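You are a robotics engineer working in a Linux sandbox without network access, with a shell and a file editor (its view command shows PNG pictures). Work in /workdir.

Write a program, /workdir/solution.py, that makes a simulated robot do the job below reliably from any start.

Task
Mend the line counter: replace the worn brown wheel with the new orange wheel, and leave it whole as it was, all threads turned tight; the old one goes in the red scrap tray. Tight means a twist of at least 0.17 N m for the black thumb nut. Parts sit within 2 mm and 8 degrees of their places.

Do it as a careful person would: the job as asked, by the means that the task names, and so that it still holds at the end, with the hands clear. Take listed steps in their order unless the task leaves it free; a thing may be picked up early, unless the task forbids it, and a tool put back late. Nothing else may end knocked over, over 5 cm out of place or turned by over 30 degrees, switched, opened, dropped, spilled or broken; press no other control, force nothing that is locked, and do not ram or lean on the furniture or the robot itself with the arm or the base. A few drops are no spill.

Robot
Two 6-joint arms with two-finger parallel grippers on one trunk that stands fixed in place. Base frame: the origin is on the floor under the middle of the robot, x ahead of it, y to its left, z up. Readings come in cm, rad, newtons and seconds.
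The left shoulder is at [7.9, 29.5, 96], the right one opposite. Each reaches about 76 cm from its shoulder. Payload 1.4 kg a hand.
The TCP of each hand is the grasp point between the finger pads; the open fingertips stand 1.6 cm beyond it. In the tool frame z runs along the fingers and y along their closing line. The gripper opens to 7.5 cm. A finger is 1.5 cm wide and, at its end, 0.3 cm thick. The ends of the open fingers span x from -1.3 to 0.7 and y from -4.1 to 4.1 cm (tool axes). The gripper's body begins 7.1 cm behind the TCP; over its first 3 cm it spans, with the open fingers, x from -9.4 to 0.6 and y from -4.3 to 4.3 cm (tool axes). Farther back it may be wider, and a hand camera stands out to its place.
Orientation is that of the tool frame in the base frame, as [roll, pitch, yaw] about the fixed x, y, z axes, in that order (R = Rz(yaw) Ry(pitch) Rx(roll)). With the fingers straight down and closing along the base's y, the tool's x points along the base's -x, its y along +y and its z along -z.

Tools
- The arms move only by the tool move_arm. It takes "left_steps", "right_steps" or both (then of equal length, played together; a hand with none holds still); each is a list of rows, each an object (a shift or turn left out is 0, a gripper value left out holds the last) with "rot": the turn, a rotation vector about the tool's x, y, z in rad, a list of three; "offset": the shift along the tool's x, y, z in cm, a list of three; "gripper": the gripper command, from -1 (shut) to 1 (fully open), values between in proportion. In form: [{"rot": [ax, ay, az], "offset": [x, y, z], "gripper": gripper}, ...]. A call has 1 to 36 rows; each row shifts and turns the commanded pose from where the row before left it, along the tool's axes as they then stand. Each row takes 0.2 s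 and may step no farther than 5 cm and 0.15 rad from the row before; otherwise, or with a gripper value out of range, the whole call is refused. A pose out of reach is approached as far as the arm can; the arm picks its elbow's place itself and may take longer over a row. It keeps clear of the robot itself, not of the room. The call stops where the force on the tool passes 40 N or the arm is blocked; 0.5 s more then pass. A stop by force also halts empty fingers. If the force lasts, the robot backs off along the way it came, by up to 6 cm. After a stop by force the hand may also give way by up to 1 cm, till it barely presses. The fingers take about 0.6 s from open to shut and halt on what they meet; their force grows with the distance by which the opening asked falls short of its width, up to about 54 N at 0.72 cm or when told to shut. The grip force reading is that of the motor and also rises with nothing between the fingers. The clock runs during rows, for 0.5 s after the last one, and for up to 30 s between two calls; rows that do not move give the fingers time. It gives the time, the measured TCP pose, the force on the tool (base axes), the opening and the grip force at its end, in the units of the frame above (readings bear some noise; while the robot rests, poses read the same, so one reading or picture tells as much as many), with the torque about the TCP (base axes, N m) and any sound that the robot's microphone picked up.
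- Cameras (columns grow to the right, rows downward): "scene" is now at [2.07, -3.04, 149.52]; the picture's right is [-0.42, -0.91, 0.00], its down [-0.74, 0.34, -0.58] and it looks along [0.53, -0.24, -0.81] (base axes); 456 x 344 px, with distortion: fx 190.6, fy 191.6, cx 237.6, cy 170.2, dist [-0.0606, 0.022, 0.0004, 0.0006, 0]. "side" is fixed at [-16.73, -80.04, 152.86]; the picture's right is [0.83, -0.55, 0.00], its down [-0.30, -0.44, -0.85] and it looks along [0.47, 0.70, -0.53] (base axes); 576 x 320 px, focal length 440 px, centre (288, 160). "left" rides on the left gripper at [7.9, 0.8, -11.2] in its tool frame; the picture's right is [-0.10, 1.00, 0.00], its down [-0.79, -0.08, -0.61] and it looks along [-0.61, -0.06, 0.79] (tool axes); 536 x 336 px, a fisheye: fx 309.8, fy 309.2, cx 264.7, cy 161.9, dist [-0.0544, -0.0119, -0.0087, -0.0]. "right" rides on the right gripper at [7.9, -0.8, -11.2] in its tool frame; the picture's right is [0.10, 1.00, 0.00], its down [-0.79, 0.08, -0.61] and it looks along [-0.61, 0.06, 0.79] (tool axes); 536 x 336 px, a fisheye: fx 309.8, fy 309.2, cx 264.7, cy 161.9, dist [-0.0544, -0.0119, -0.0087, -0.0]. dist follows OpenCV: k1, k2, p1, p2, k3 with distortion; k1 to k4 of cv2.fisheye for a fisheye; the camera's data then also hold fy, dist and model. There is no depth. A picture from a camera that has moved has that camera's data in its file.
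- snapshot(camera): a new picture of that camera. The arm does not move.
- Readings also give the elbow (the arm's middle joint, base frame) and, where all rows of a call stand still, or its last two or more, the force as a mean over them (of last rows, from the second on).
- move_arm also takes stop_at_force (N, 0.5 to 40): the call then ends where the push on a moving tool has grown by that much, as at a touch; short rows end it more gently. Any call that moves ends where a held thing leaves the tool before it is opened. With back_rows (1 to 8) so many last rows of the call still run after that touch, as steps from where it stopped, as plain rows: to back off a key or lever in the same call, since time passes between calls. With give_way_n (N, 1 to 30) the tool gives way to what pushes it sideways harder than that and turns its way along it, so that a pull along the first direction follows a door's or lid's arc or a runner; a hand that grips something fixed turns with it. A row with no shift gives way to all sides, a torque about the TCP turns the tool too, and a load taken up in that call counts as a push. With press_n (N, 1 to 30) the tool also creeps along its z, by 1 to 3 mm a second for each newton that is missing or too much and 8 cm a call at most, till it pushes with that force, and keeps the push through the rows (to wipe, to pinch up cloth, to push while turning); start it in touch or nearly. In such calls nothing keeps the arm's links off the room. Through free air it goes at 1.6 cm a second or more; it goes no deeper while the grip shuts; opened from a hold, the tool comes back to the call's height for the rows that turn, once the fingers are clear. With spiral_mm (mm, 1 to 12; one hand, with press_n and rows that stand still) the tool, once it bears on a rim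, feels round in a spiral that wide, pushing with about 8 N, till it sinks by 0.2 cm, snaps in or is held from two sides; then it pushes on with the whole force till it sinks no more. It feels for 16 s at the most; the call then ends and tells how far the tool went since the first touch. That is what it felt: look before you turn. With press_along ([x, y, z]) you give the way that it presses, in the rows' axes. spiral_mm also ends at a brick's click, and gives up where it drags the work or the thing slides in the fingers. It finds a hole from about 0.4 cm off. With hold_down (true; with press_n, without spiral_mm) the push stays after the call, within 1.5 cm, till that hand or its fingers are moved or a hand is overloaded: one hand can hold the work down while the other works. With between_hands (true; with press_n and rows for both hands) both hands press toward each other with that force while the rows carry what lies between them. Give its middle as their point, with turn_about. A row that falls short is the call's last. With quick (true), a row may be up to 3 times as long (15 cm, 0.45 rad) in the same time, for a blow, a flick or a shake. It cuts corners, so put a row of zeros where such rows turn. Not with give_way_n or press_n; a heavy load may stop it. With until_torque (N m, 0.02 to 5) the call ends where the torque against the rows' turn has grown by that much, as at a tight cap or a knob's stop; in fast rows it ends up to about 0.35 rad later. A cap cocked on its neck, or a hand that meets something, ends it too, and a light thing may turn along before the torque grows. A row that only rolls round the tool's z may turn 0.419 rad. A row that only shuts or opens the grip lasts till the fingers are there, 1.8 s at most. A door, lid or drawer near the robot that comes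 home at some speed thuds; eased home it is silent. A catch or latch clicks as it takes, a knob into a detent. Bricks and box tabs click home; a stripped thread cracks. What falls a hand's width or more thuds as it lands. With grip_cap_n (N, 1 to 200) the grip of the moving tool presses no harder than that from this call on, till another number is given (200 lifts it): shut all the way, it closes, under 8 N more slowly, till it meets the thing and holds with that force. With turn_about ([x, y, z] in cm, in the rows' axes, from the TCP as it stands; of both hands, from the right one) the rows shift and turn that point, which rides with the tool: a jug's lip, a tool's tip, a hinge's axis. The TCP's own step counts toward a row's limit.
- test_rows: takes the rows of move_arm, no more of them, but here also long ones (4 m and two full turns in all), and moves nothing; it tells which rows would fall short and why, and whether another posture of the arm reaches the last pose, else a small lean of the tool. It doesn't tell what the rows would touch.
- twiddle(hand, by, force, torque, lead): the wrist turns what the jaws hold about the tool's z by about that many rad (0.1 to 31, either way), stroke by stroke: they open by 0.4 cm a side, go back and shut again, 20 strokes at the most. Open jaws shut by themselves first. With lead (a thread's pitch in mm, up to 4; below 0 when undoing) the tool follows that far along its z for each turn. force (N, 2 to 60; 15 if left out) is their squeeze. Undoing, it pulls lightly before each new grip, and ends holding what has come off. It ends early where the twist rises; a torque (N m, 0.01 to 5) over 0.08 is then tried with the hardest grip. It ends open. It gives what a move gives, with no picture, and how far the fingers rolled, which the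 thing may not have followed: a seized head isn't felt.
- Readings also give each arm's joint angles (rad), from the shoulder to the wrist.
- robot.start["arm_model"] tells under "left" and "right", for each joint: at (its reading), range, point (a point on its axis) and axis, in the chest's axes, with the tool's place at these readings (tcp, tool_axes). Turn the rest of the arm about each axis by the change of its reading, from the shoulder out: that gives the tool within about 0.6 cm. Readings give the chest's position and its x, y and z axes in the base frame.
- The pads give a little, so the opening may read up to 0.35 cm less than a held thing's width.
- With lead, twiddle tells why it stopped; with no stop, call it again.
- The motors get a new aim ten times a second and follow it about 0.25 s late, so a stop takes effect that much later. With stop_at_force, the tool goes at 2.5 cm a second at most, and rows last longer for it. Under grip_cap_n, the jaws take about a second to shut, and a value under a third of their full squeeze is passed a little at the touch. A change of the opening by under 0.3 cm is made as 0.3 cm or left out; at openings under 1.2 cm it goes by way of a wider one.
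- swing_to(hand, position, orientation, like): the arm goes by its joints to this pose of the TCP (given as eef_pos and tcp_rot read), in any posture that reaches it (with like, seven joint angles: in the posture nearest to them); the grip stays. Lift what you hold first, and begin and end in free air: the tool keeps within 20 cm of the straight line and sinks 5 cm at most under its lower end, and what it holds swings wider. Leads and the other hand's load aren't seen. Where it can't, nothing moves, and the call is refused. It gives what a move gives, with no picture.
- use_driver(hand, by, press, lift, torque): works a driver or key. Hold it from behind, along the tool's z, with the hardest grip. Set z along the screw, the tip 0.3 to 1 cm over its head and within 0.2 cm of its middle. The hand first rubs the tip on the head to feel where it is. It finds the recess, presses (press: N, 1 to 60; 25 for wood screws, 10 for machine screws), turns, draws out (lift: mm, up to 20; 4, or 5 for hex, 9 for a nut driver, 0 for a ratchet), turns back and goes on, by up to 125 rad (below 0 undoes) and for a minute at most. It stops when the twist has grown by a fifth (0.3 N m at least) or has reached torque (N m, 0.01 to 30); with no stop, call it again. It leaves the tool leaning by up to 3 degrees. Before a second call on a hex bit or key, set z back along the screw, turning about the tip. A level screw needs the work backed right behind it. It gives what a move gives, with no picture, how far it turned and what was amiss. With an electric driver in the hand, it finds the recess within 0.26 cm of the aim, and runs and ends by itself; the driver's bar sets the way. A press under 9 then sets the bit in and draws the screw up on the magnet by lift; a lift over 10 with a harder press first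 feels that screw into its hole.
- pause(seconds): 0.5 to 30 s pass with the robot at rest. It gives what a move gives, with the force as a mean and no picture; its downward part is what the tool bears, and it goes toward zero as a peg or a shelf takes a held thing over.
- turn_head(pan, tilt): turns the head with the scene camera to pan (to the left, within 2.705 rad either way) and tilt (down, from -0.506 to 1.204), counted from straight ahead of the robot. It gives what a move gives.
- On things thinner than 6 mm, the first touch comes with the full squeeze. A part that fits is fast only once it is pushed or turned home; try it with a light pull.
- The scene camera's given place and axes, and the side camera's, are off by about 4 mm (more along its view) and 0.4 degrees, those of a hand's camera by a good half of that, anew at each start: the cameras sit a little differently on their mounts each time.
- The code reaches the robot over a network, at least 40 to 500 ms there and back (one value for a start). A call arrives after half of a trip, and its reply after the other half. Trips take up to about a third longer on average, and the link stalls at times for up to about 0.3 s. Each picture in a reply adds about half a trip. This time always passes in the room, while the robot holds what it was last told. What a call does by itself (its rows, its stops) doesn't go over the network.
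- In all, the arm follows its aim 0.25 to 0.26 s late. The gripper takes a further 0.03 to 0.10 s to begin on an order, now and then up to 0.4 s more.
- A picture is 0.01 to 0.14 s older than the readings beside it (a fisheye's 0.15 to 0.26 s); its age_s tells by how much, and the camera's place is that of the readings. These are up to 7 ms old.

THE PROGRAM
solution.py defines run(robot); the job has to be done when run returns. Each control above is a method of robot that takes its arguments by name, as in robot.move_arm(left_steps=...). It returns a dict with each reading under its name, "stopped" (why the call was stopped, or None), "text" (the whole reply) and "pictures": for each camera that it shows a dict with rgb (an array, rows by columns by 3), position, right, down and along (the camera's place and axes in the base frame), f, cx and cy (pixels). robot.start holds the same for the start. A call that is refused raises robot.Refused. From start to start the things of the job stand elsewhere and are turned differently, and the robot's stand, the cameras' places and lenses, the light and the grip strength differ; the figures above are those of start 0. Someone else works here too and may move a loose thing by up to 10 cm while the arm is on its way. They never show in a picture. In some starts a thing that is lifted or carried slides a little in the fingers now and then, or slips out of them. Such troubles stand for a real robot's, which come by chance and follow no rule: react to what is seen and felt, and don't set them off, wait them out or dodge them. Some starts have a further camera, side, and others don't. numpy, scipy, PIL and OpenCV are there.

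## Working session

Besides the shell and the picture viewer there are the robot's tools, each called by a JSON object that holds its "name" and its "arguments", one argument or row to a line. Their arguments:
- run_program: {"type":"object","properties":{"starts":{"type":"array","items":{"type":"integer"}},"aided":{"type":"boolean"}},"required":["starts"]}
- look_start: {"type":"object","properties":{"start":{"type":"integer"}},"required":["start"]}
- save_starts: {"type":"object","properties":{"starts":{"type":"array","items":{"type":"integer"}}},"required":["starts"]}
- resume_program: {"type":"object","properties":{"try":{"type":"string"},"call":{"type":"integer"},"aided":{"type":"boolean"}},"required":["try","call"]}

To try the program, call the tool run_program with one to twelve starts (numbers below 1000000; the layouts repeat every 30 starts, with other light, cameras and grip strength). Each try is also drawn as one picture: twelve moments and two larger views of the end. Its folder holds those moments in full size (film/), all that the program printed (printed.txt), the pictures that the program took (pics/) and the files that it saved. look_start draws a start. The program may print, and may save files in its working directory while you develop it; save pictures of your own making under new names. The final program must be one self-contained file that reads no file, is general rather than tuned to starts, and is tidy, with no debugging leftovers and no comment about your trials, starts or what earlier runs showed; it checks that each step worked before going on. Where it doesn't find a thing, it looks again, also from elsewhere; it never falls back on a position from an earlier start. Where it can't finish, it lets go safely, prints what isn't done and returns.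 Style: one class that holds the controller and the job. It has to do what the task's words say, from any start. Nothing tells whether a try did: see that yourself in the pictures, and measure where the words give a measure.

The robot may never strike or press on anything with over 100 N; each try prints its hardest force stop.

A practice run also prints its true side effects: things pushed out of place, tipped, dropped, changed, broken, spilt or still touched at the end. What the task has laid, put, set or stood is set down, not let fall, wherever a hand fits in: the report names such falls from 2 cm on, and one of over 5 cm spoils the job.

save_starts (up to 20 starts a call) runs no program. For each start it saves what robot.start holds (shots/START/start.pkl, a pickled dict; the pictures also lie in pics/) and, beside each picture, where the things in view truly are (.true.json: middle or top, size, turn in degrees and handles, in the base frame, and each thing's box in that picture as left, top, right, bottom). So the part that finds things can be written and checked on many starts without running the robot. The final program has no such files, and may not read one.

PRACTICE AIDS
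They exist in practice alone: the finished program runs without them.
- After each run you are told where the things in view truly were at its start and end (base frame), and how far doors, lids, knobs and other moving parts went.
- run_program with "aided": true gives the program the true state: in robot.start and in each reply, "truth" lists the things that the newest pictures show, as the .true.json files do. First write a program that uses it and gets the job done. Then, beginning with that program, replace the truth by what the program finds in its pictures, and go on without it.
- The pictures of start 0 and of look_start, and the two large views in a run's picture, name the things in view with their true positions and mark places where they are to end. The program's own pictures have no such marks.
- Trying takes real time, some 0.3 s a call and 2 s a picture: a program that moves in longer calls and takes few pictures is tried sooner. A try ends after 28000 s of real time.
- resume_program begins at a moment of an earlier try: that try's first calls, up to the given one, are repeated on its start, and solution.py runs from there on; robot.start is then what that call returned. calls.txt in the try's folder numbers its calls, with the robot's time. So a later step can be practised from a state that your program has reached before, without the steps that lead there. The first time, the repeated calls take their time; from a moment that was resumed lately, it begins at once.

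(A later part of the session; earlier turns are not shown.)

```bash
cd /workdir && sed -n 1,470p dev/job.py
```

```text
# ---------------------------------------------------------------- the robot and its job

MOUNTS = {'left': frame((7.94, 0.8, -11.1), (-0.497, -0.547, 1.602)),
          'right': frame((7.93, -0.8, -11.1), (-0.534, -0.483, 1.415))}
FINGERTIP = np.array([0.2, 0, 1.65])
FRICTION = np.array([4, 14, 15, 10, 8, 6]) * 1e-3  # how far a joint's aim must lead before it moves
DITHER = np.array([5, 15, -17, 13, 9, 8]) * 1e-3
# Doubt about the counter's place, the joints' zeros, and what comes and goes with the posture.
DOUBT = np.r_[1.5, 1.5, 1.5, 0.01, 0.01, 0.08, 0.01, 0.02, 0.02, 0.03, 0.03, 0.07, [0.005] * 6]
ELBOW = 0.8  # with a straighter elbow the joints' friction makes the hand hard to place
BODY_FRONT, BODY_TOP = 17, 89  # a hand's camera must not get behind and under this edge of the robot
TABLE_GUESS = (45, 0, 74)
CELL = 0.4
GRID = np.stack(np.meshgrid(np.arange(-26, 30, CELL), np.arange(-44, 44, CELL), indexing='ij'), -1)
TILTS = np.radians((20, 25, 15, 30, 10, 35, 5, 40, 0))  # fingers that lean away from the robot reach farther
LOWEST = 4.5  # travel stays above whatever may lie loose on the table
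PITCH, THREAD_START, MOST_TURNS = 0.1, 7.2, 10  # the thread takes a nut at that height
NUT_GRIP, TIGHT = 38, 0.36  # N, and N m as read: the wrist's friction is part of it
PECKS = [(0, 0)] * 4 + [(0.15, 0), (-0.15, 0), (0, 0.15), (0, -0.15), (0.3, 0), (-0.3, 0)]
STEPS = [('left nut', 'table'), ('right nut', 'table'), ('bridge', 'table'), ('gear', 'table'), ('spacer', 'table'),
         ('old wheel', 'tray'), ('new wheel', 'seat'), ('spacer', 'seat'), ('gear', 'seat'), ('bridge', 'seat'),
         ('left nut', 'seat'), ('right nut', 'seat')]


def pinch(height, tilt):
    """The tool's pose that puts the fingertips at this height over the origin, leaning by tilt."""
    return frame((0, 0, height), (0, np.pi - tilt, 0)) @ frame(-FINGERTIP)


def raised(pose, height):
    return frame((0, 0, height)) @ pose


class Mender:
    """Controller and job. A try at a step that fails raises InterruptedError, giving up raises RuntimeError."""

    def __init__(self, robot):
        self.robot, self.now = robot, robot.start
        self.troubles = RuntimeError, InterruptedError, robot.Refused
        self.arms = [self.describe_arm(side) for side in MOUNTS]
        self.arm = None
        self.counter = frame(TABLE_GUESS)
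        self.shapes = {'stand': stand(), **{name: shape(name) for name in PARTS}}
        self.edges = {name: edge_points(solids) for name, solids in self.shapes.items()}
        self.seated = {name for name in PARTS if name not in ('new wheel', 'tray')}
        self.where = {'stand': np.eye(4), **{name: frame(PARTS[name].seat) for name in self.seated}}
        self.load = None
        self.free, self.backdrop = None, np.zeros((0, 3))
        self.spots, self.tried = {}, []

    def describe_arm(self, side):
        model, chest = self.now['arm_model'][side], frame(self.now['chest position'], np.transpose(self.now['chest axes']))
        real = np.diff(model['range'])[:, 0] > 0
        axes = np.array(model['axis'])[real] @ chest[:3, :3].T
        tool = chest @ frame(model['tcp'], np.transpose(model['tool_axes']))
        arm = SimpleNamespace(side=side, home=np.array(model['at'])[real], limits=np.array(model['range'])[real].T,
                              points=apply(chest, np.array(model['point'])[real]), axes=axes / norm(axes, axis=1)[:, None],
                              home_pose=frame(tool[:3, 3], turn_of(tool)), real=real, mount=MOUNTS[side], calibrated=False,
                              error=np.zeros(18), doubt=np.diag(DOUBT ** 2), bias=np.zeros(3))
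        arm.last_seen, arm.band = arm.home, FRICTION
        arm.limits += [[0.03], [-0.03]]
        arm.limits[0, 2] = ELBOW / 2
        self.resync(arm)
        return arm

    # ------------------------------------------------------------ moving

    def reading(self, arm):
        return frame(self.now[arm.side + '_eef_pos'], Rotation.from_euler('xyz', self.now[arm.side + '_tcp_rot']).as_matrix())

    def felt(self, what):
        return self.now[f'{self.arm.side}_{what}']

    def resync(self, arm):
        """After a stop the robot takes the measured pose as its command."""
        arm.command = arm.aim = self.reading(arm)
        arm.joints, arm.lead = np.array(self.now[arm.side + '_joint angles'])[arm.real], np.zeros(6)

    def play(self, postures, rest=0, gap=None, **options):
        """Commands the arm through these joint angles and then holds still for some rows."""
        arm, rows = self.arm, []
        limits = (14, 0.44) if options.get('quick') else (4.9, 0.148)
        for joints in postures:
            goal = frame(arm.bias) @ forward(arm, joints)[0]
            for pose in line(arm.command, goal, *limits):
                step = inv(arm.command) @ pose
                rows.append({'offset': step[:3, 3].round(2).tolist(), 'rot': turn_of(step).round(4).tolist()})
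                arm.command = arm.command @ frame(rows[-1]['offset'], rows[-1]['rot'])
        rows += [{} for _ in range(rest)]
        if gap is not None:
            rows[0]['gripper'] = 2 * gap / 7.5 - 1
        for first in range(0, len(rows), 36):
            self.now = self.robot.move_arm(**{arm.side + '_steps': rows[first:first + 36]}, **options)
            stopped = self.now['stopped'] or ''
            short = any('out of reach' in key for key in self.now)
            if short and not stopped:
                with suppress(self.robot.Refused):
                    self.now = self.robot.swing_to(hand=arm.side, position=self.felt('eef_pos'), orientation=self.felt('tcp_rot'),
                                                   like=self.felt('joint angles'))
            if short or stopped:
                short = short and norm(self.miss(arm.command)) > 1.5
                self.resync(arm)
                break
        if self.load and not self.grips(self.load.width):
            raise InterruptedError(f'the {self.unload()} left the fingers')
        if 'passed its limit' in stopped or 'blocked' in stopped:
            raise InterruptedError('the hand ran into something')
        if short:
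            raise InterruptedError('the hand does not get there')

    def follow(self, poses, rest=0, **options):
        """Leads the arm through read poses, each joint ahead by what its friction takes."""
        arm, postures = self.arm, []
        for pose in poses:
            joints = solve(arm, pose, arm.joints)[0]
            arm.lead = np.clip(arm.lead + FRICTION * (joints - arm.joints) / 0.0003, -arm.band, arm.band)
            arm.joints, arm.aim = joints, pose
            postures.append(joints + arm.lead)
        self.play(postures, rest, **options)

    def glide(self, *poses, step=2.5, rest=2, **options):
        """Takes the tool along straight lines through true poses."""
        path = [self.arm.aim]
        for pose in poses:
            path += line(path[-1], self.to_read(self.arm, pose), step, 0.1)
        self.follow(path[1:], rest, **options)

    def settle(self, pose):
        """Comes to rest within about a millimetre: a fading shake frees the joints, and what is left over is offset."""
        arm = self.arm
        goal, arm.band = self.to_read(arm, pose), FRICTION
        if norm((goal - arm.aim)[:3, 3]) > 0.8:
            self.glide(pose, step=1.5, rest=0)
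        elif norm(self.miss(goal)) < 0.08:
            return
        arm.joints, arm.aim, arm.lead = solve(arm, goal, arm.joints)[0], goal, np.zeros(6)
        for _ in range(4):
            shake = np.linspace(1.8, 0.6, 8) * (1, -1, 1, -1, 1, -1, 1, -1)
            self.play([arm.joints + DITHER * size for size in (*shake, 0)], rest=1)
            miss = self.miss(goal)
            arm.bias = np.clip(arm.bias + 0.7 * np.clip(miss, -0.6, 0.6), -0.8, 0.8)
            if norm(miss * (1, 1, 0.5)) < 0.12:
                break

    def descend(self, pose, heights=(0.6, 0.3, 0)):
        """Comes down in stages to these heights over a pose; each stage tells how much lead the joints really need."""
        def lag():
            return arm.joints - solve(arm, self.reading(arm), arm.joints)[0]

        arm = self.arm
        settled, arm.band = lag(), 0.9 * FRICTION
        for height in heights:
            self.glide(raised(pose, height), step=0.2)
            arm.band = np.clip(np.abs(arm.lead) + (lag() - settled) * np.sign(arm.lead), 0.05 * FRICTION, 2.2 * FRICTION)

    def close_in(self, pose):
        """Lowers the open fingers round a part; where they come to rest badly, they go up and come down again."""
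        aim = pose
        for _ in range(5):
            self.settle(raised(aim, 1.1))
            self.descend(aim)
            if self.arrived(pose):
                break
            aim = frame(0.5 * np.clip(self.way_to(pose), -0.5, 0.5)) @ aim

    def way_to(self, pose):
        return apply(pose, FINGERTIP) - apply(self.true(), FINGERTIP)

    def arrived(self, pose):
        return norm(self.way_to(pose) * (0.6, 0.6, 1)) < 0.32

    def miss(self, goal):
        return apply(goal, FINGERTIP) - apply(self.reading(self.arm), FINGERTIP)

    def relax(self):
        """Takes the command back to where the arm is, so that it neither pushes nor pulls."""
        arm = self.arm
        arm.aim, arm.lead, arm.band = self.reading(arm), np.zeros(6), FRICTION
        arm.joints = solve(arm, arm.aim, arm.joints)[0]
        self.play([arm.joints])

    def grips(self, width):
        return self.felt('gripper_force') > 4 and abs(self.felt('finger_gap') - width) < 0.4

    def travel(self, goal, gap=None):
        """Rises as far as it takes to clear everything, crosses over and comes down."""
        start, self.arm.band = self.true(), FRICTION
        opening, room = max(gap or 0, self.felt('finger_gap')), 2.0 if self.load else 1.4
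        ends = [(pose, self.lowest(pose)) for pose in (start, goal)]
        for height in np.arange(max(LOWEST, min(low for _, low in ends)), 25):
            up, over = (raised(pose, max(0, height - low)) for pose, low in ends)
            if all(self.clearance(pose, opening) > room for pose in line(up, over, 1.5, 0.15)):
                break
        if up[2, 3] > start[2, 3] + 0.2:
            self.glide(up, step=1.0 if self.load else 2, rest=0)
        self.glide(over, goal, step=2.5 if self.load else 3.2, rest=3, gap=gap)

    def lowest(self, pose):
        return (pose @ inv(self.load.grasp))[2, 3] if self.load else apply(pose, FINGERTIP)[2]

    def clearance(self, pose, gap, without=None):
        """The least distance of the hand at this pose, and of its load, from all that stands about."""
        carried = self.load and self.load.name
        points = np.vstack([self.backdrop] + [apply(at, self.edges[name]) for name, at in self.where.items()
                                              if name not in (without, carried)])
        bodies = [(body, pose) for body in hand(round(gap, 1))]
        if carried:
            bodies += [(body, pose @ inv(self.load.grasp)) for body in self.shapes[carried]]
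        least = 3.0
        for body, at in bodies:
            near = points[norm(points - apply(at, body.middle), axis=1) < body.radius + least]
            if len(near):
                least = min(least, (apply(inv(at), near) @ body.planes[:, :3].T + body.planes[:, 3]).max(1).min())
        return least

    def margin(self, arm, *poses):
        """How much room the joints have left at these true poses; an elbow that is nearly straight has little."""
        least = np.inf
        for read in (self.counter @ pose for pose in poses):
            if (apply(read, CAMERA)[:, ::2] < (BODY_FRONT, BODY_TOP)).all(1).any():
                return -1.0
            joints, room = solve(arm, read, arm.home)
            least = min(least, room, 0.3 * joints[2] / ELBOW)
        return least

    def use(self, arm):
        """Makes this the working arm, with the other one out of the way."""
        if arm is not self.arm:
            self.retire()
            self.arm = arm
        if not arm.calibrated:
            self.calibrate()

    def retire(self):
        if self.arm:
            self.travel(self.rest_pose(self.arm))
            self.arm = None

    def rest_pose(self, arm):
        outward = 1 if arm.side == 'left' else -1
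        return inv(self.counter) @ level((23, 42 * outward, 0), 0.6 * outward) @ pinch(96, 0.15)

    # ------------------------------------------------------------ where the hand truly is

    def sensitivity(self, arm, read):
        """How the errors of an arm shift and turn the tool at this read pose, and how many of them still hold there."""
        joints = solve(arm, read, arm.home)[0]
        twists = np.kron(np.eye(2), self.counter[:3, :3].T) @ about(read[:3, 3]) @ forward(arm, joints)[1]
        lasting = np.r_[np.ones(12), np.full(6, np.exp(-norm(joints - arm.last_seen) / 0.6))]
        return np.c_[about(apply(inv(self.counter), read[:3, 3])), twists, twists], lasting, joints

    def to_true(self, arm, read):
        effect, lasting, _ = self.sensitivity(arm, read)
        error, pose = effect @ (arm.error * lasting), inv(self.counter) @ read
        return frame(pose[:3, 3] + error[:3], (frame(turn=error[3:]) @ pose)[:3, :3])

    def to_read(self, arm, pose):
        read = self.counter @ pose
        for _ in range(3):
            read = read @ inv(self.to_true(arm, read)) @ pose
        return read

    def true(self):
        return self.to_true(self.arm, self.reading(self.arm))

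    def picture(self, camera):
        pic = SimpleNamespace(**self.robot.snapshot(camera=camera)['pictures'][camera])
        pic.soft = cv2.GaussianBlur(pic.rgb.astype(np.float32), (0, 0), 0.6)
        pic.tone = tone(pic.soft)
        pic.place = frame(pic.position, Rotation.from_matrix(np.transpose([pic.right, pic.down, pic.along])).as_matrix())
        return pic

    def look(self):
        """A picture of the working hand's camera. What it shows of the counter corrects the arm's errors."""
        arm, pic = self.arm, self.picture(self.arm.side)
        pic.read, pic.tool = pic.place @ inv(MOUNTS[arm.side]), inv(arm.mount)
        self.orient(pic)
        solids = self.shapes['stand'] + [body for name in self.seated for body in shape(name, self.where[name][:3, 3])]
        others = self.scene(pic, without={'stand', *self.seated})
        for wide in (False, True) if arm.error.any() else (True,):
            pose = search(pic, solids, pic.pose, others, 60, np.linspace(-0.15, 0.15, 7), (0.94, 1, 1.06)) if wide else pic.pose
            pic.counter = found = fit(pic, solids, pose, others, pose, (1, 1, 1, 0.05, 0.05, 0.05))
            if found.good > 0.7 and found.count > 80 and self.correct(pic, found) or found.share < 0.15:
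                break
        self.orient(pic)
        return pic

    def orient(self, pic):
        tool = self.to_true(self.arm, pic.read)
        pic.pose = pic.tool @ inv(tool)
        if self.load:
            self.where[self.load.name] = tool @ inv(self.load.grasp)

    def correct(self, pic, found):
        """Kalman update of the arm's errors, unless the fit lies too far from what they can explain."""
        arm, tool = self.arm, inv(found.pose) @ pic.tool
        effect, lasting, joints = self.sensitivity(arm, pic.read)
        expected, lever = self.to_true(arm, pic.read), about(tool[:3, 3])
        surprise = np.r_[(tool - expected)[:3, 3], turn_of(tool @ inv(expected))]
        noise = 3 * lever @ inv(found.information + 1e-3 * np.eye(6)) @ lever.T + np.diag(np.repeat((0.02, 0.002), 3) ** 2)
        doubt = arm.doubt * np.outer(lasting, lasting) + np.diag(DOUBT ** 2 * (1 - lasting ** 2))
        weight = inv(effect @ doubt @ effect.T + noise)
        if surprise @ weight @ surprise > 60 and not (found.good > 0.85 and found.count > 200):
            return False
        gain = doubt @ effect.T @ weight
        arm.error, arm.doubt, arm.last_seen = arm.error * lasting + gain @ surprise, doubt - gain @ effect @ doubt, joints
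        return True

    def calibrate(self):
        """Finds how the camera sits on the hand, by the open fingers, and then the counter in its picture."""
        arm = self.arm
        for back, yaw in (7, 0), (9, 0.3), (9, -0.3), (5, 0):
            self.travel(level((0, 0, 0), yaw) @ frame((-back, 0, 0)) @ pinch(14, 0.4), gap=7.5)
            pic, solids, nominal = self.picture(arm.side), fingers(self.felt('finger_gap')), inv(MOUNTS[arm.side])
            found = fit(pic, solids, search(pic, solids, nominal, [], 16), [], nominal, (0.4, 0.4, 0.4, 0.005, 0.005, 0.005))
            if found.good > 0.5:
                arm.mount = inv(found.pose)
                self.look()
                arm.calibrated = arm.error.any()
                if arm.calibrated:
                    return
        raise RuntimeError(f'the {arm.side} camera does not make out the counter')

    # ------------------------------------------------------------ where things lie

    def scene(self, pic, without=()):
        """The known solids with their poses in this hand camera's frame."""
        return [(body, pic.tool) for body in fingers(self.felt('finger_gap'))] + [
            (body, pic.pose @ at) for name, at in self.where.items() if name not in without for body in self.shapes[name]]

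    def top_view(self, pic, height, known=()):
        """The colour seen at each cell of a level grid; -1 where it is out of view or a known solid accounts for it."""
        points = apply(pic.pose, np.dstack([GRID, np.full(GRID.shape[:2], height)]))
        pixels = project(pic, points)
        seen, tones = in_view(pic, points, pixels), sample(pic.tone, pixels) - WOOD_TONE
        wood = seen & (np.abs(tones) < (0.6, 0.4, 0.25)).all(-1)
        if wood.sum() > 300:
            tones -= np.median(tones[wood], axis=0)
        colours = norm((tones[:, :, None] - TONES[:COLOURS.index('steel')]) * (1, 1, 1.4), axis=-1).argmin(-1)
        if known:
            which = cast(known, points[seen] / norm(points[seen], axis=1)[:, None])[1]
            hit = np.array([body.colour for body, _ in known] + [-1])[which]
            seen[seen] = (hit != colours[seen]) & (hit < COLOURS.index('steel'))
        return np.where(seen, colours, -1)

    @staticmethod
    def blobs(view, colours, smallest, largest):
        """Middle and direction of the long side of each patch of these colours, the largest first."""
        mask = np.isin(view, [COLOURS.index(colour) for colour in colours]).astype(np.uint8)
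        count, labels = cv2.connectedComponents(cv2.morphologyEx(mask, cv2.MORPH_OPEN, np.ones((2, 2))), connectivity=4)
        patches = sorted((GRID[labels == index] for index in range(1, count)), key=len, reverse=True)
        for cells in patches:
            if smallest < len(cells) * CELL ** 2 < largest:
                middle, size, angle = cv2.minAreaRect(cells.astype(np.float32))
                yield np.array(middle), np.radians(angle) + (np.pi / 2 if size[1] > size[0] else 0)

    def survey(self):
        """Finds the counter, the tray, the new wheel and the free part of the table with the head camera."""
        for arm in self.arms:
            self.arm = arm
            self.glide(self.rest_pose(arm), rest=0)
        self.arm = None
        for pan in 0, 0.5, -0.5:
            self.now = self.robot.turn_head(pan=pan, tilt=1.0)
            pic = self.picture('scene')
            if self.map_table(pic):
                return
        raise RuntimeError('the counter is not in sight')

    def map_table(self, pic):
        pic.pose = inv(pic.place) @ self.counter
        view = self.top_view(pic, PLATE_TOP)
        green, wood = view == COLOURS.index('green'), view == COLOURS.index('wood')
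        plates = np.where(cv2.morphologyEx(green.astype(np.uint8), cv2.MORPH_CLOSE, np.ones((15, 15))) & ~wood, COLOURS.index('green'), -1)
        for middle, direction in self.blobs(plates, ['green'], 80, 260):
            if wood[norm(GRID - middle, axis=-1) < 13].mean() > 0.3:
                break
        else:
            return False
        self.counter = self.counter @ level((*middle, 0), wrap(2 * direction - np.pi) / 2) @ frame((-0.75, 0, 0))
        pic.pose = inv(pic.place) @ self.counter
        view = self.top_view(pic, 0)
        self.free = view == COLOURS.index('wood')
        white = cv2.morphologyEx((view == COLOURS.index('white')).astype(np.uint8), cv2.MORPH_CLOSE, np.ones((9, 9)))
        depth = cv2.distanceTransform((~self.free).astype(np.uint8), cv2.DIST_L2, 3) * CELL
        leaflet = (white > 0) & (GRID[..., 0] > 7)
        self.backdrop = np.c_[GRID[leaflet], np.minimum(1.4 * depth[leaflet], 27)][::3]
        for name, area in ('tray', (40, 250)), ('new wheel', (3, 45)):
            for middle, direction in self.blobs(self.top_view(pic, PARTS[name].height / 2), [PARTS[name].colour], *area):
                if norm(middle) < 36 and self.free[norm(GRID - middle, axis=-1) < PARTS[name].radius + 4].mean() > 0.15:
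                    self.where[name] = level((*middle, 0), direction)
                    break
        return True

    def ground(self, point, name):
        """Height of the surface on which a thing would lie at this point."""
        eye = frame((-point[0], -point[1], -10))
        scene = [(body, eye @ at) for other, at in self.where.items() for body in self.shapes[other]
                 if other != name and other in ('stand', 'tray', *self.seated)]
        return max(0, round(10 - cast(scene, np.array([[0, 0, -1.0]]))[0][0], 1))

    def sight(self, pic, name, guess, spread, reach=0):
        """Fits a thing near a guessed pose; the result has its pose in the counter's frame."""
        solids, others, prior = self.shapes[name], self.scene(pic, without={name}), pic.pose @ guess
        rolls = (-0.12, -0.06, 0, 0.06, 0.12) if name in ('bridge', 'tray') else (0,)
        found = fit(pic, solids, search(pic, solids, prior, others, reach, rolls) if reach else prior, others, prior, spread)
        found.pose = inv(pic.pose) @ found.pose
        return found

    def guesses(self, pic, name):
        """Poses at which a loose thing may lie: where it last was, and wherever its colour shows in this picture."""
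        spec, known, yaw = PARTS[name], self.scene(pic, without={name}), 0.0
        if name in self.where:
            point, yaw = self.where[name][:2, 3], yaw_of(self.where[name])
            yield level((*point, self.ground(point, name)), yaw)
        colours = {'bridge': ['green', 'black'], 'old wheel': ['white']}.get(name, [spec.colour])
        area = np.pi * spec.radius ** 2
        for floor in sorted({0, PLATE_TOP, self.ground((1.8, 0), name), self.ground((0, 3.5), name)}):
            view = self.top_view(pic, floor + spec.height / 2, known)
            for middle, direction in self.blobs(view, colours, 0.2 * area, 8 * area):
                ground, turn = self.ground(middle, name), wrap(2 * (direction - yaw) + np.pi * (name == 'bridge')) / 2
                if abs(ground - floor) < 0.6 and norm(self.backdrop[:, :2] - middle, axis=1).min(initial=9) > 0.8:
                    yield level((*middle, ground), yaw + turn)

    def spot(self, pic, name):
        """Looks for a loose thing in this picture, and notes its place if it shows."""
        if self.on_seat(pic, name):
            return True
        best, pose = 0.55, None
        for guess in islice(self.guesses(pic, name), 16):
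            found = self.sight(pic, name, guess, (2, 2, 0.12, 0.01, 0.01, 0.3), reach=24)
            shown = min(1, max(found.share / 0.6, found.count / 100))
            rating = found.good * shown - max(0, abs(found.pose[2, 3] - guess[2, 3]) - 0.25)
            if found.count > 20 and rating > best:
                best, pose = rating, found.pose
            if best > 0.8:
                break
        if pose is not None:
            self.where[name] = level(pose[:3, 3], yaw_of(pose))
        return pose is not None

    def view(self, point, turn):
        """Looks at a point on the table from above with whichever hand gets there; None if none does."""
        arms = [self.arm] if self.load else sorted(self.arms, key=lambda arm: arm is not self.arm)
        for arm, yaw, tilt in product(arms, turn + np.array([0, 0.4, -0.4]), TILTS):
            pose = level((*point, 0), yaw) @ frame((-1 - 13 * np.tan(tilt), 0, 0)) @ pinch(13, tilt)
            if self.margin(arm, pose) > 0.15 and self.clearance(pose, 7.5) > 2:
                self.use(arm)
                self.travel(pose, gap=None if self.load else 7.5)
                return self.look()

    def seek(self, name):
        """Searches the table for a thing, from its last place outward and then from other sides."""
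        last = self.where[name][:2, 3] if name in self.where else np.zeros(2)
        points = sorted(product((-16, -6, 7), (-26, -13, 0, 13, 24)), key=lambda point: norm(point - last))
        for turn in 0, 0.8, -0.8:
            for point in [last] + points[:5 if turn else None]:
                pic = self.view(point, turn)
                if pic and self.spot(pic, name):
                    return
        raise RuntimeError(f'the {name} is not to be found')

    def on_seat(self, pic, name):
        """Whether a part that was last near its axle or stud sits on it. A nut may sit anywhere along its thread."""
        seat, last = PARTS[name].seat, self.where.get(name)
        if name == 'tray' or last is None or norm((last[:3, 3] - seat)[:2]) > 3:
            return False
        for height in np.linspace(seat[2], THREAD_START, 3) if 'nut' in name else seat[2:]:
```

```bash
cd /workdir && sed -n 471,909p dev/job.py
```

```text
            guess = frame((*seat[:2], height))
            found = self.sight(pic, name, guess, (0.03, 0.03, 0.2, 0.01, 0.01, 0.01))
            if found.good > 0.6 and found.count > 15 and norm((found.pose - guess)[:3, 3]) < 0.18:
                self.where[name] = guess
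                self.seated.add(name)
                return True
        return False

    def parking(self, name):
        """Level poses on the free table for a part, the best first."""
        def footprint(name, pose):
            local = apply(inv(pose), np.dstack([GRID, 0 * GRID[..., 0]]))[..., :2]
            half = {'stand': (5.6, 7.5), 'tray': (6, 5), 'bridge': (0, 5.5)}.get(name, (0, 0))
            return norm(np.maximum(np.abs(local) - half, 0), axis=-1) < (0.1 if name in ('stand', 'tray') else PARTS[name].radius)

        free = self.free.copy()
        for other, pose in (*self.where.items(), *self.spots.items()):
            if other != name:
                free &= ~footprint(other, pose)
        room = cv2.distanceTransform(free.astype(np.uint8), cv2.DIST_L2, 5) * CELL
        if name == 'bridge':
            room = cv2.erode(room, np.ones((1, round(11 / CELL))))
        room -= PARTS[name].radius
        score = np.minimum(room, 3) - 0.1 * norm((GRID - (-8, 0)) * (1, 0.8), axis=-1) - 0.15 * np.maximum(GRID[..., 0] + 3, 0)
        order = np.argsort(-score[room > 1])
        return (frame((*point, 0)) for point in GRID[room > 1][order[::4]])

    # ------------------------------------------------------------ taking and putting

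    def reserve(self, name):
        for spot in self.parking(name):
            if max(self.margin(arm, spot @ pinch(0, TILTS[0]), spot @ pinch(9, TILTS[0])) for arm in self.arms) > 0.25:
                self.spots[name] = spot
                return
        raise RuntimeError(f'there is no room on the table for the {name}')

    def target(self, name, goal):
        if goal == 'table' and name not in self.spots:
            self.reserve(name)
        if goal == 'tray':
            return frame((*self.where['tray'][:2, 3], TRAY_FLOOR))
        return self.spots[name] if goal == 'table' else frame(PARTS[name].seat)

    def best_yaw(self, arm, name, point, grasp, yaws, gap):
        """The cost and the yaw of the best of these ways for the hand to stand at a part."""
        options = []
        for yaw in yaws:
            pose = level(point, yaw) @ grasp
            margin = self.margin(arm, pose, raised(pose, max(2, 10 - point[2])))
            cost = abs(yaw) + 15 * max(0, 0.35 - margin) + 50 * (margin < 0.12)
            if cost < 50:
                room = self.clearance(pose @ frame((0, 0, -1.2)), gap, without=name)
                cost += 3 * max(0, 1.2 - room) + 20 * (room < 0.2)
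            options.append((cost, yaw))
        return min(options)

    def span(self, arm, name, grasp):
        """The widest turn that the hand can make about a nut's stud."""
        def within(yaw):
            poses = (self.counter @ level(seat + (0, 0, up), yaw) @ grasp @ correction for up in (0, 3))
            return all(room > 0.14 and joints[2] > 0.9 * ELBOW for joints, room in (solve(arm, pose, start) for pose in poses))

        seat = PARTS[name].seat
        read = self.to_read(arm, frame(seat) @ grasp)
        correction, start = inv(self.counter @ frame(seat) @ grasp) @ read, solve(arm, read, arm.home)[0]
        return [way * max(takewhile(lambda yaw: within(way * yaw), np.linspace(0, 1.75, 11)), default=0) for way in (-1, 1)]

    def plan(self, name, goal):
        """Chooses the hand, its lean and its yaw at both ends for moving a part."""
        spec, start, end, plans = PARTS[name], self.where[name], self.target(name, goal), []
        yaws = np.radians((0, 20, -20, 40, -40, 60, -60, 80, -80))
        for tilt, arm, turn in product(TILTS, self.arms, np.arange(4) * np.pi / 2 if name == 'bridge' else (0,)):
            extra = 3 * abs(tilt - TILTS[0]) + 0.5 * (arm is not self.arm) + self.tried.count((arm.side, tilt))
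            if any(plan.cost < extra + 0.2 for plan in plans):
                continue
            width = 2 * spec.radius if name != 'bridge' else 2.8 if turn % np.pi else 4.0
            plan = SimpleNamespace(arm=arm, grasp=pinch(spec.hold, tilt), width=width - 0.05, gap=width + 1.5, turn=turn,
                                   tilt=tilt, trim=np.zeros(3), goal=goal)
            first, last = ([wrap(yaw_of(pose) + turn)] if name == 'bridge' else yaws for pose in (start, end))
            cost, plan.yaw = self.best_yaw(arm, name, start[:3, 3], plan.grasp, first, plan.gap)
            if cost > 50:
                continue
            more, plan.end_yaw = self.best_yaw(arm, name, end[:3, 3], plan.grasp, last, plan.gap)
            if 'nut' in name and (name in self.seated or goal == 'seat') and more < 50:
                plan.span = self.span(arm, name, plan.grasp)
                more += 1.5 * (3.5 - np.ptp(plan.span)) + 50 * (np.ptp(plan.span) < 1)
            plan.cost = cost + more + extra
            plans.append(plan)
        return min((plan for plan in plans if plan.cost < 50), key=lambda plan: plan.cost, default=None)

    def approach(self, name, goal):
        """Brings the open hand over a part, following it if it has moved, and gives the plan for moving it."""
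        for _ in range(4):
            if name not in self.where:
                self.seek(name)
            plan, expected = self.plan(name, goal) or self.plan(name, 'table'), self.where[name]
            if not plan:
                raise RuntimeError(f'the {name} is out of reach')
            self.use(plan.arm)
            point = expected[:3, 3]
            self.travel(level((*point[:2], max(point[2] + 3.5, LOWEST)), plan.yaw) @ plan.grasp, plan.gap)
            pic = self.look()
            if name in self.seated:
                return plan
            if not self.spot(pic, name):
                self.seek(name)
                continue
            turned = wrap(yaw_of(self.where[name]) - yaw_of(expected)) * (name == 'bridge')
            if norm((self.where[name] - expected)[:3, 3]) < 1.5 and abs(turned) < 0.3 and name not in self.seated:
                plan.yaw += turned
                return plan
        raise InterruptedError(f'the {name} does not stay where it was seen')

    def pick(self, name, plan):
        """Takes a part, and measures how it then sits in the fingers."""
        point = self.where[name][:3, 3]
        self.close_in(level(point, plan.yaw) @ plan.grasp)
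        self.play([], rest=3, gap=0, grip_cap_n=200)
        if not self.grips(plan.width):
            raise InterruptedError(f'the fingers missed the {name}')
        tool = self.true()
        if name not in self.seated:
            point = point - tool[:3, 1] * ((point - tool[:3, 3]) @ tool[:3, 1])
        self.seated.discard(name)
        self.take(name, plan, inv(level(point, yaw_of(tool) - plan.turn)) @ tool)
        pic = self.look()
        guess = level((*self.where[name][:2, 3], point[2]), yaw_of(self.where[name]))
        self.measure_load(pic, guess, (0.3, 0.3, 0.08, 0.008, 0.008, 0.03))

    def take(self, name, plan, grasp):
        self.load = SimpleNamespace(name=name, width=self.felt('finger_gap'), grasp=grasp, gap=plan.gap)

    def measure_load(self, pic, guess, spread, reach=0):
        found = self.sight(pic, self.load.name, guess, spread, reach)
        if found.good > 0.55 and found.count > 20:
            self.hold_at(pic, found.pose)

    def check_load(self):
        """Takes a look, and measures the part in hand anew if it has slid in the fingers. Gives the picture."""
        pic, name = self.look(), self.load.name
        expected, slides = self.where[name], np.arange(0, PARTS[name].height - PARTS[name].hold + 0.3, 0.45)
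        fits = [self.sight(pic, name, raised(expected, -slide), (0.15, 0.05, 0.3, 0.01, 0.05, 0.01), reach=8)
                for slide in slides]
        found = max(fits, key=lambda found: found.good * (found.count > 20) + 0.05 * (found is fits[0]))
        shift = norm(np.subtract(*project(pic, apply(pic.pose, [found.pose[:3, 3], expected[:3, 3]]))))
        if found.good > 0.6 and found.count > 20 and shift > 2.5:
            self.hold_at(pic, found.pose)
        return pic

    def hold_at(self, pic, pose):
        self.load.grasp, self.where[self.load.name] = inv(pose) @ inv(pic.pose) @ pic.tool, pose

    def load_height(self):
        return self.lowest(self.true())

    def unload(self, height=None):
        """Notes that the part is out of the fingers and lies under them; gives its name."""
        name, pose, self.load = self.load.name, self.true() @ inv(self.load.grasp), None
        self.where[name] = level((*pose[:2, 3], self.ground(pose[:, 3], name) if height is None else height), yaw_of(pose))
        return name

    def release(self, height):
        """Lets go of the part, which rests at this height, and lifts the hand off it."""
        gap = self.load.gap
        self.unload(height)
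        self.relax()
        self.play([], rest=3, gap=gap)
        self.glide(raised(self.true(), 4), step=1.5, rest=3)

    def set_down(self, goal, yaw):
        """Lays the part in hand on the table or in the tray, after a look at the place."""
        name = self.load.name
        for _ in range(5):
            point = self.target(name, goal)[:3, 3]
            self.travel(level(point + (0, 0, LOWEST + 1.5 * (goal == 'tray')), yaw) @ self.load.grasp)
            pic = self.check_load()
            if goal == 'tray':
                if not self.spot(pic, 'tray'):
                    self.seek('tray')
                elif norm(self.where['tray'][:2, 3] - point[:2]) < 2:
                    point = self.target(name, goal)[:3, 3]
                    break
            else:
                view = self.top_view(pic, 0.5, self.scene(pic))
                taken = (view > 0) & (view != COLOURS.index('brown'))
                near = norm(np.maximum(np.abs(GRID - point[:2]) - (0, 5.5 * (name == 'bridge')), 0), axis=-1) < PARTS[name].radius + 0.8
                if taken[near].mean() < 0.12:
                    break
                self.free &= ~(taken & (norm(GRID - point[:2], axis=-1) < 10))
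                del self.spots[name]
        else:
            raise InterruptedError(f'found no clear place for the {name}')
        pose = level(point, yaw) @ self.load.grasp
        self.glide(raised(pose, 1.2), step=1.5, rest=0)
        self.glide(raised(pose, -0.5), step=0.3)
        if self.load_height() > point[2] + 0.6:
            raise InterruptedError(f'the {name} came down on something')
        self.release(point[2])

    def thread_on(self, yaw):
        """Lowers the part in hand over its axle or studs. Where it lands beside them it lifts, looks and tries again."""
        spec, drifts = PARTS[self.load.name], []
        depth = 0.15 if 'nut' in self.load.name else 0.55

        def over(offset, height):
            return level((*(spec.seat[:2] + offset), spec.pin + height), yaw) @ self.load.grasp

        self.travel(over(0, 2.1))
        self.check_load()
        for peck in PECKS:
            offset = peck - np.mean(drifts or [(0, 0)], axis=0)
            self.settle(over(offset, 0.9))
            self.check_load()
            self.settle(over(offset, 0.9))
            self.descend(over(offset, 0), (0.5, 0.2))
            self.glide(over(offset, -0.6), step=0.17)
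            drifts.append((self.true() @ inv(self.load.grasp))[:2, 3] - spec.seat[:2] - offset)
            if spec.pin - depth < self.load_height() < spec.pin - 0.13:
                self.glide(over(-drifts[-1], -1.3), step=0.17)
            if self.load_height() < spec.pin - depth:
                return
            pic = self.look()
            landed = self.where[self.load.name]
            self.measure_load(pic, raised(landed, spec.pin - 0.05 - landed[2, 3]), (0.3, 0.3, 0.1, 0.02, 0.02, 0.03), reach=8)
        raise InterruptedError(f'the {self.load.name} does not go on')

    def seat(self, yaw):
        """Puts the part in hand on its axle or studs and takes it all the way down."""
        name, seat = self.load.name, PARTS[self.load.name].seat
        self.thread_on(yaw)
        for _ in range(6):
            height = self.load_height()
            self.glide(level((*seat[:2], max(height - 2, seat[2] - 0.4 if height > seat[2] + 0.8 else seat[2] - 1)), yaw)
                       @ self.load.grasp, step=0.35)
            if self.load_height() < seat[2] + 0.2:
                break
        else:
            raise InterruptedError(f'the {name} sticks above its place')
        self.release(seat[2])

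    # ------------------------------------------------------------ the nuts

    def stroke(self, point, grasp, first, last, lift=(0, 0)):
        """Turns the hand about a stud; lift lists the heights that it passes through on the way."""
        parts = np.linspace(0, 1, int(abs(last - first) / 0.33) + 2)[1:]
        heights = np.interp(parts, np.linspace(0, 1, len(lift)), lift)
        poses = (level(point + (0, 0, height), first + (last - first) * part) @ grasp for part, height in zip(parts, heights))
        self.follow([self.to_read(self.arm, pose) for pose in poses], quick=True)

    def reach_nut(self, name, plan, yaw):
        """Looks at a nut from both ends of the stroke and brings the open fingers down round it at this end."""
        point = self.where[name][:3, 3]
        for end in sum(plan.span) - yaw, yaw:
            self.glide(level(point + (0, 0, 3), end) @ plan.grasp, rest=3, gap=plan.gap)
            self.look()
        self.close_in(level(point, yaw) @ plan.grasp)

    def grip_nut(self, name, plan, yaw, force):
        self.play([], rest=2 if force > 100 else 6, gap=0, grip_cap_n=force)
        if not self.grips(plan.width):
            raise InterruptedError(f'the fingers missed the {name}')
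        self.take(name, plan, inv(level(self.where[name][:3, 3], yaw)) @ self.true())

    def swing_back(self, name, plan, first, last):
        """Lets go of a nut that has been turned from last to first, and returns for the next stroke."""
        point, self.load = self.where[name][:3, 3], None
        point[2] = np.clip(point[2] + PITCH * (first - last) / (2 * np.pi), PARTS[name].seat[2], THREAD_START)
        self.play([], rest=1, gap=plan.gap)
        self.stroke(point + plan.trim, plan.grasp, first, last, lift=(0, 0.9, 0.9, 0.9, 0))
        pose = level(point, last) @ plan.grasp
        plan.trim = np.clip(plan.trim + 0.6 * self.way_to(pose), -0.6, 0.6)
        if not self.arrived(pose):
            self.close_in(pose)

    def comes_off(self, name, yaw):
        """Whether the nut in hand follows a light pull, or a firmer one if the first leaves it in doubt."""
        point = self.where[name][:3, 3]
        for pull in 1.2, 2.0:
            self.glide(level(point + (0, 0, pull), yaw) @ self.load.grasp, step=0.3)
            rise = self.load_height() - point[2]
            if not 0.3 < rise < 0.9:
                break
        self.relax()
        (self.seated.discard if rise > 0.8 else self.seated.add)(name)
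        return name not in self.seated

    def unscrew(self, name, plan):
        """Turns a nut off stroke by stroke, pulling lightly, and ends holding it."""
        low, high = plan.span
        self.reach_nut(name, plan, low)
        for _ in range(int(MOST_TURNS * 2 * np.pi / (high - low))):
            point = self.where[name][:3, 3]
            self.grip_nut(name, plan, low, 200)
            self.stroke(point, self.load.grasp, low, high, lift=(0, 0.2, 0.8))
            self.relax()
            if self.load_height() > point[2] + 0.25 and self.comes_off(name, high):
                return self.glide(*(level(point + (0, 0, 2), yaw) @ self.load.grasp for yaw in (high, plan.yaw)), step=1.0, rest=0)
            self.swing_back(name, plan, high, low)
        raise InterruptedError(f'the {name} does not come off')

    def start_thread(self, name, plan):
        """Turns the nut in hand onto its stud till it withstands a light pull."""
        (low, high), seat = plan.span, PARTS[name].seat
        for attempt in range(4):
            yaw = high
            if name not in self.seated:
                yaw = min(high, max(plan.end_yaw, low + 1.5 + 0.5 * attempt))
                self.thread_on(yaw)
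                self.where[name] = frame((*seat[:2], THREAD_START))
            self.stroke(self.where[name][:3, 3] - (0, 0, 0.3), self.load.grasp, yaw, low)
            if not self.comes_off(name, low):
                return self.swing_back(name, plan, low, high)
        raise InterruptedError(f'the {name} does not take the thread')

    def screw_on(self, name, plan):
        """Turns a nut down till it is tight, the last of the way in short steps with a reading of the twist after each."""
        (low, high), seat, force, snug = plan.span, PARTS[name].seat, NUT_GRIP, False
        if not self.load:
            self.reach_nut(name, plan, high)
            if self.where[name][2, 3] > THREAD_START - PITCH:
                self.grip_nut(name, plan, high, force)
        if self.load:
            self.start_thread(name, plan)
        for _ in range(int(MOST_TURNS * 2 * np.pi / (high - low))):
            point, twists = self.where[name][:3, 3], [0]
            snug = snug or point[2] < seat[2] + PITCH * (high - low + 0.8) / (2 * np.pi)
            yaws = np.linspace(high, low, 2 + int((high - low) / 0.22) * snug)
            self.grip_nut(name, plan, high, force)
            for first, last in zip(yaws, yaws[1:]):
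                self.stroke(point, self.load.grasp, first, last)
                twists.append(self.felt('moment')[2])
                if snug and twists[-1] > TIGHT:
                    self.release(seat[2])
                    return self.glide(level(seat + (0, 0, 4)) @ plan.grasp, rest=3)
                if min(twists[-4:]) > TIGHT / 2:  # the fingers slip
                    force += 8
                    break
            snug = snug or twists[-1] > TIGHT / 2
            self.relax()
            self.swing_back(name, plan, last, high)
        raise InterruptedError(f'the {name} does not get tight')

    # ------------------------------------------------------------ the job

    def move(self, name, goal):
        """One try at taking a part to the table, the tray or its seat. Where no hand reaches both places, it ends on the table."""
        plan, threaded = self.approach(name, goal), 'nut' in name
        if self.finished(name, goal):
            return
        self.tried.append((plan.arm.side, plan.tilt))
        if not threaded or name not in self.seated:
            self.pick(name, plan)
        elif plan.goal != 'seat':
            self.unscrew(name, plan)
        if plan.goal != 'seat':
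            self.set_down(plan.goal, plan.end_yaw - plan.turn)
        elif threaded:
            self.screw_on(name, plan)
        else:
            self.seat(plan.end_yaw - plan.turn)
        self.seated.discard(name)
        if not self.spot(self.look(), name):
            raise InterruptedError(f'the {name} is not seen at its place')

    def place_of(self, name):
        point = self.where[name][:3, 3]
        if name in self.seated:
            return 'seat' if point[2] < PARTS[name].seat[2] + 0.15 else 'stud'
        if 'tray' in self.where and (np.abs(apply(inv(self.where['tray']), point)) < (4, 3, 1)).all():
            return 'tray'
        return 'table' if point[2] < 0.3 else 'counter'

    def finished(self, name, goal):
        """Whether a look is enough to tell that a step is done: a nut has to be felt tight."""
        return goal != 'table' and 'nut' not in name and self.place_of(name) == goal

    def let_go(self):
        """Leaves the hand empty and clear of what it held."""
        if self.load and self.load.name in self.seated:
            self.release(self.where[self.load.name][2, 3])
        elif self.load:
            self.play([], rest=2)
            self.check_load()
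            self.set_down('table', 0.0)
        elif self.arm:
            self.play([], rest=2, gap=min(self.felt('finger_gap') + 1.5, 7.5))
            self.glide(raised(self.true(), 3), step=1.5)

    def step(self, name, goal):
        """Brings a part to its goal. After a failed try it frees the hand and finds out where the part has got to."""
        failed, self.tried = False, []
        if goal == 'tray' and 'tray' not in self.where:
            self.seek('tray')
        for _ in range(10):
            try:
                if failed:
                    self.let_go()
                    self.seated.discard(name)
                    self.seek(name)
                if not (failed and self.finished(name, goal)):
                    self.move(name, goal)
                failed = False
                if self.place_of(name) == goal:
                    return
            except InterruptedError as trouble:
                print(f'Trying again: {trouble}.')
                failed = True
        raise RuntimeError(f'the {name} could not be brought to the {goal}')

    def abandon(self):
        """Empties the hand in any case: what can't be laid on the free table is lowered where it is."""
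        with suppress(*self.troubles):
            self.let_go()
        with suppress(*self.troubles):
            if self.load:
                self.glide(raised(self.true(), -self.load_height()), step=0.3, stop_at_force=10)
        with suppress(*self.troubles):
            if self.load:
                self.release(self.load_height())

    def mend(self):
        todo = list(STEPS)
        try:
            self.survey()
            for name in 'bridge', 'gear', 'spacer', 'left nut', 'right nut':
                self.reserve(name)
            while todo:
                self.step(*todo[0])
                del todo[0]
            print('Done: the new wheel is in, both nuts are tight and the old wheel lies in the tray.')
        except self.troubles as trouble:
            print(f'Giving up: {trouble}. Not done:', ', '.join(f'{name} to the {goal}' for name, goal in todo))
            self.abandon()
        with suppress(*self.troubles):
            self.retire()


def run(robot):
    Mender(robot).mend()
```

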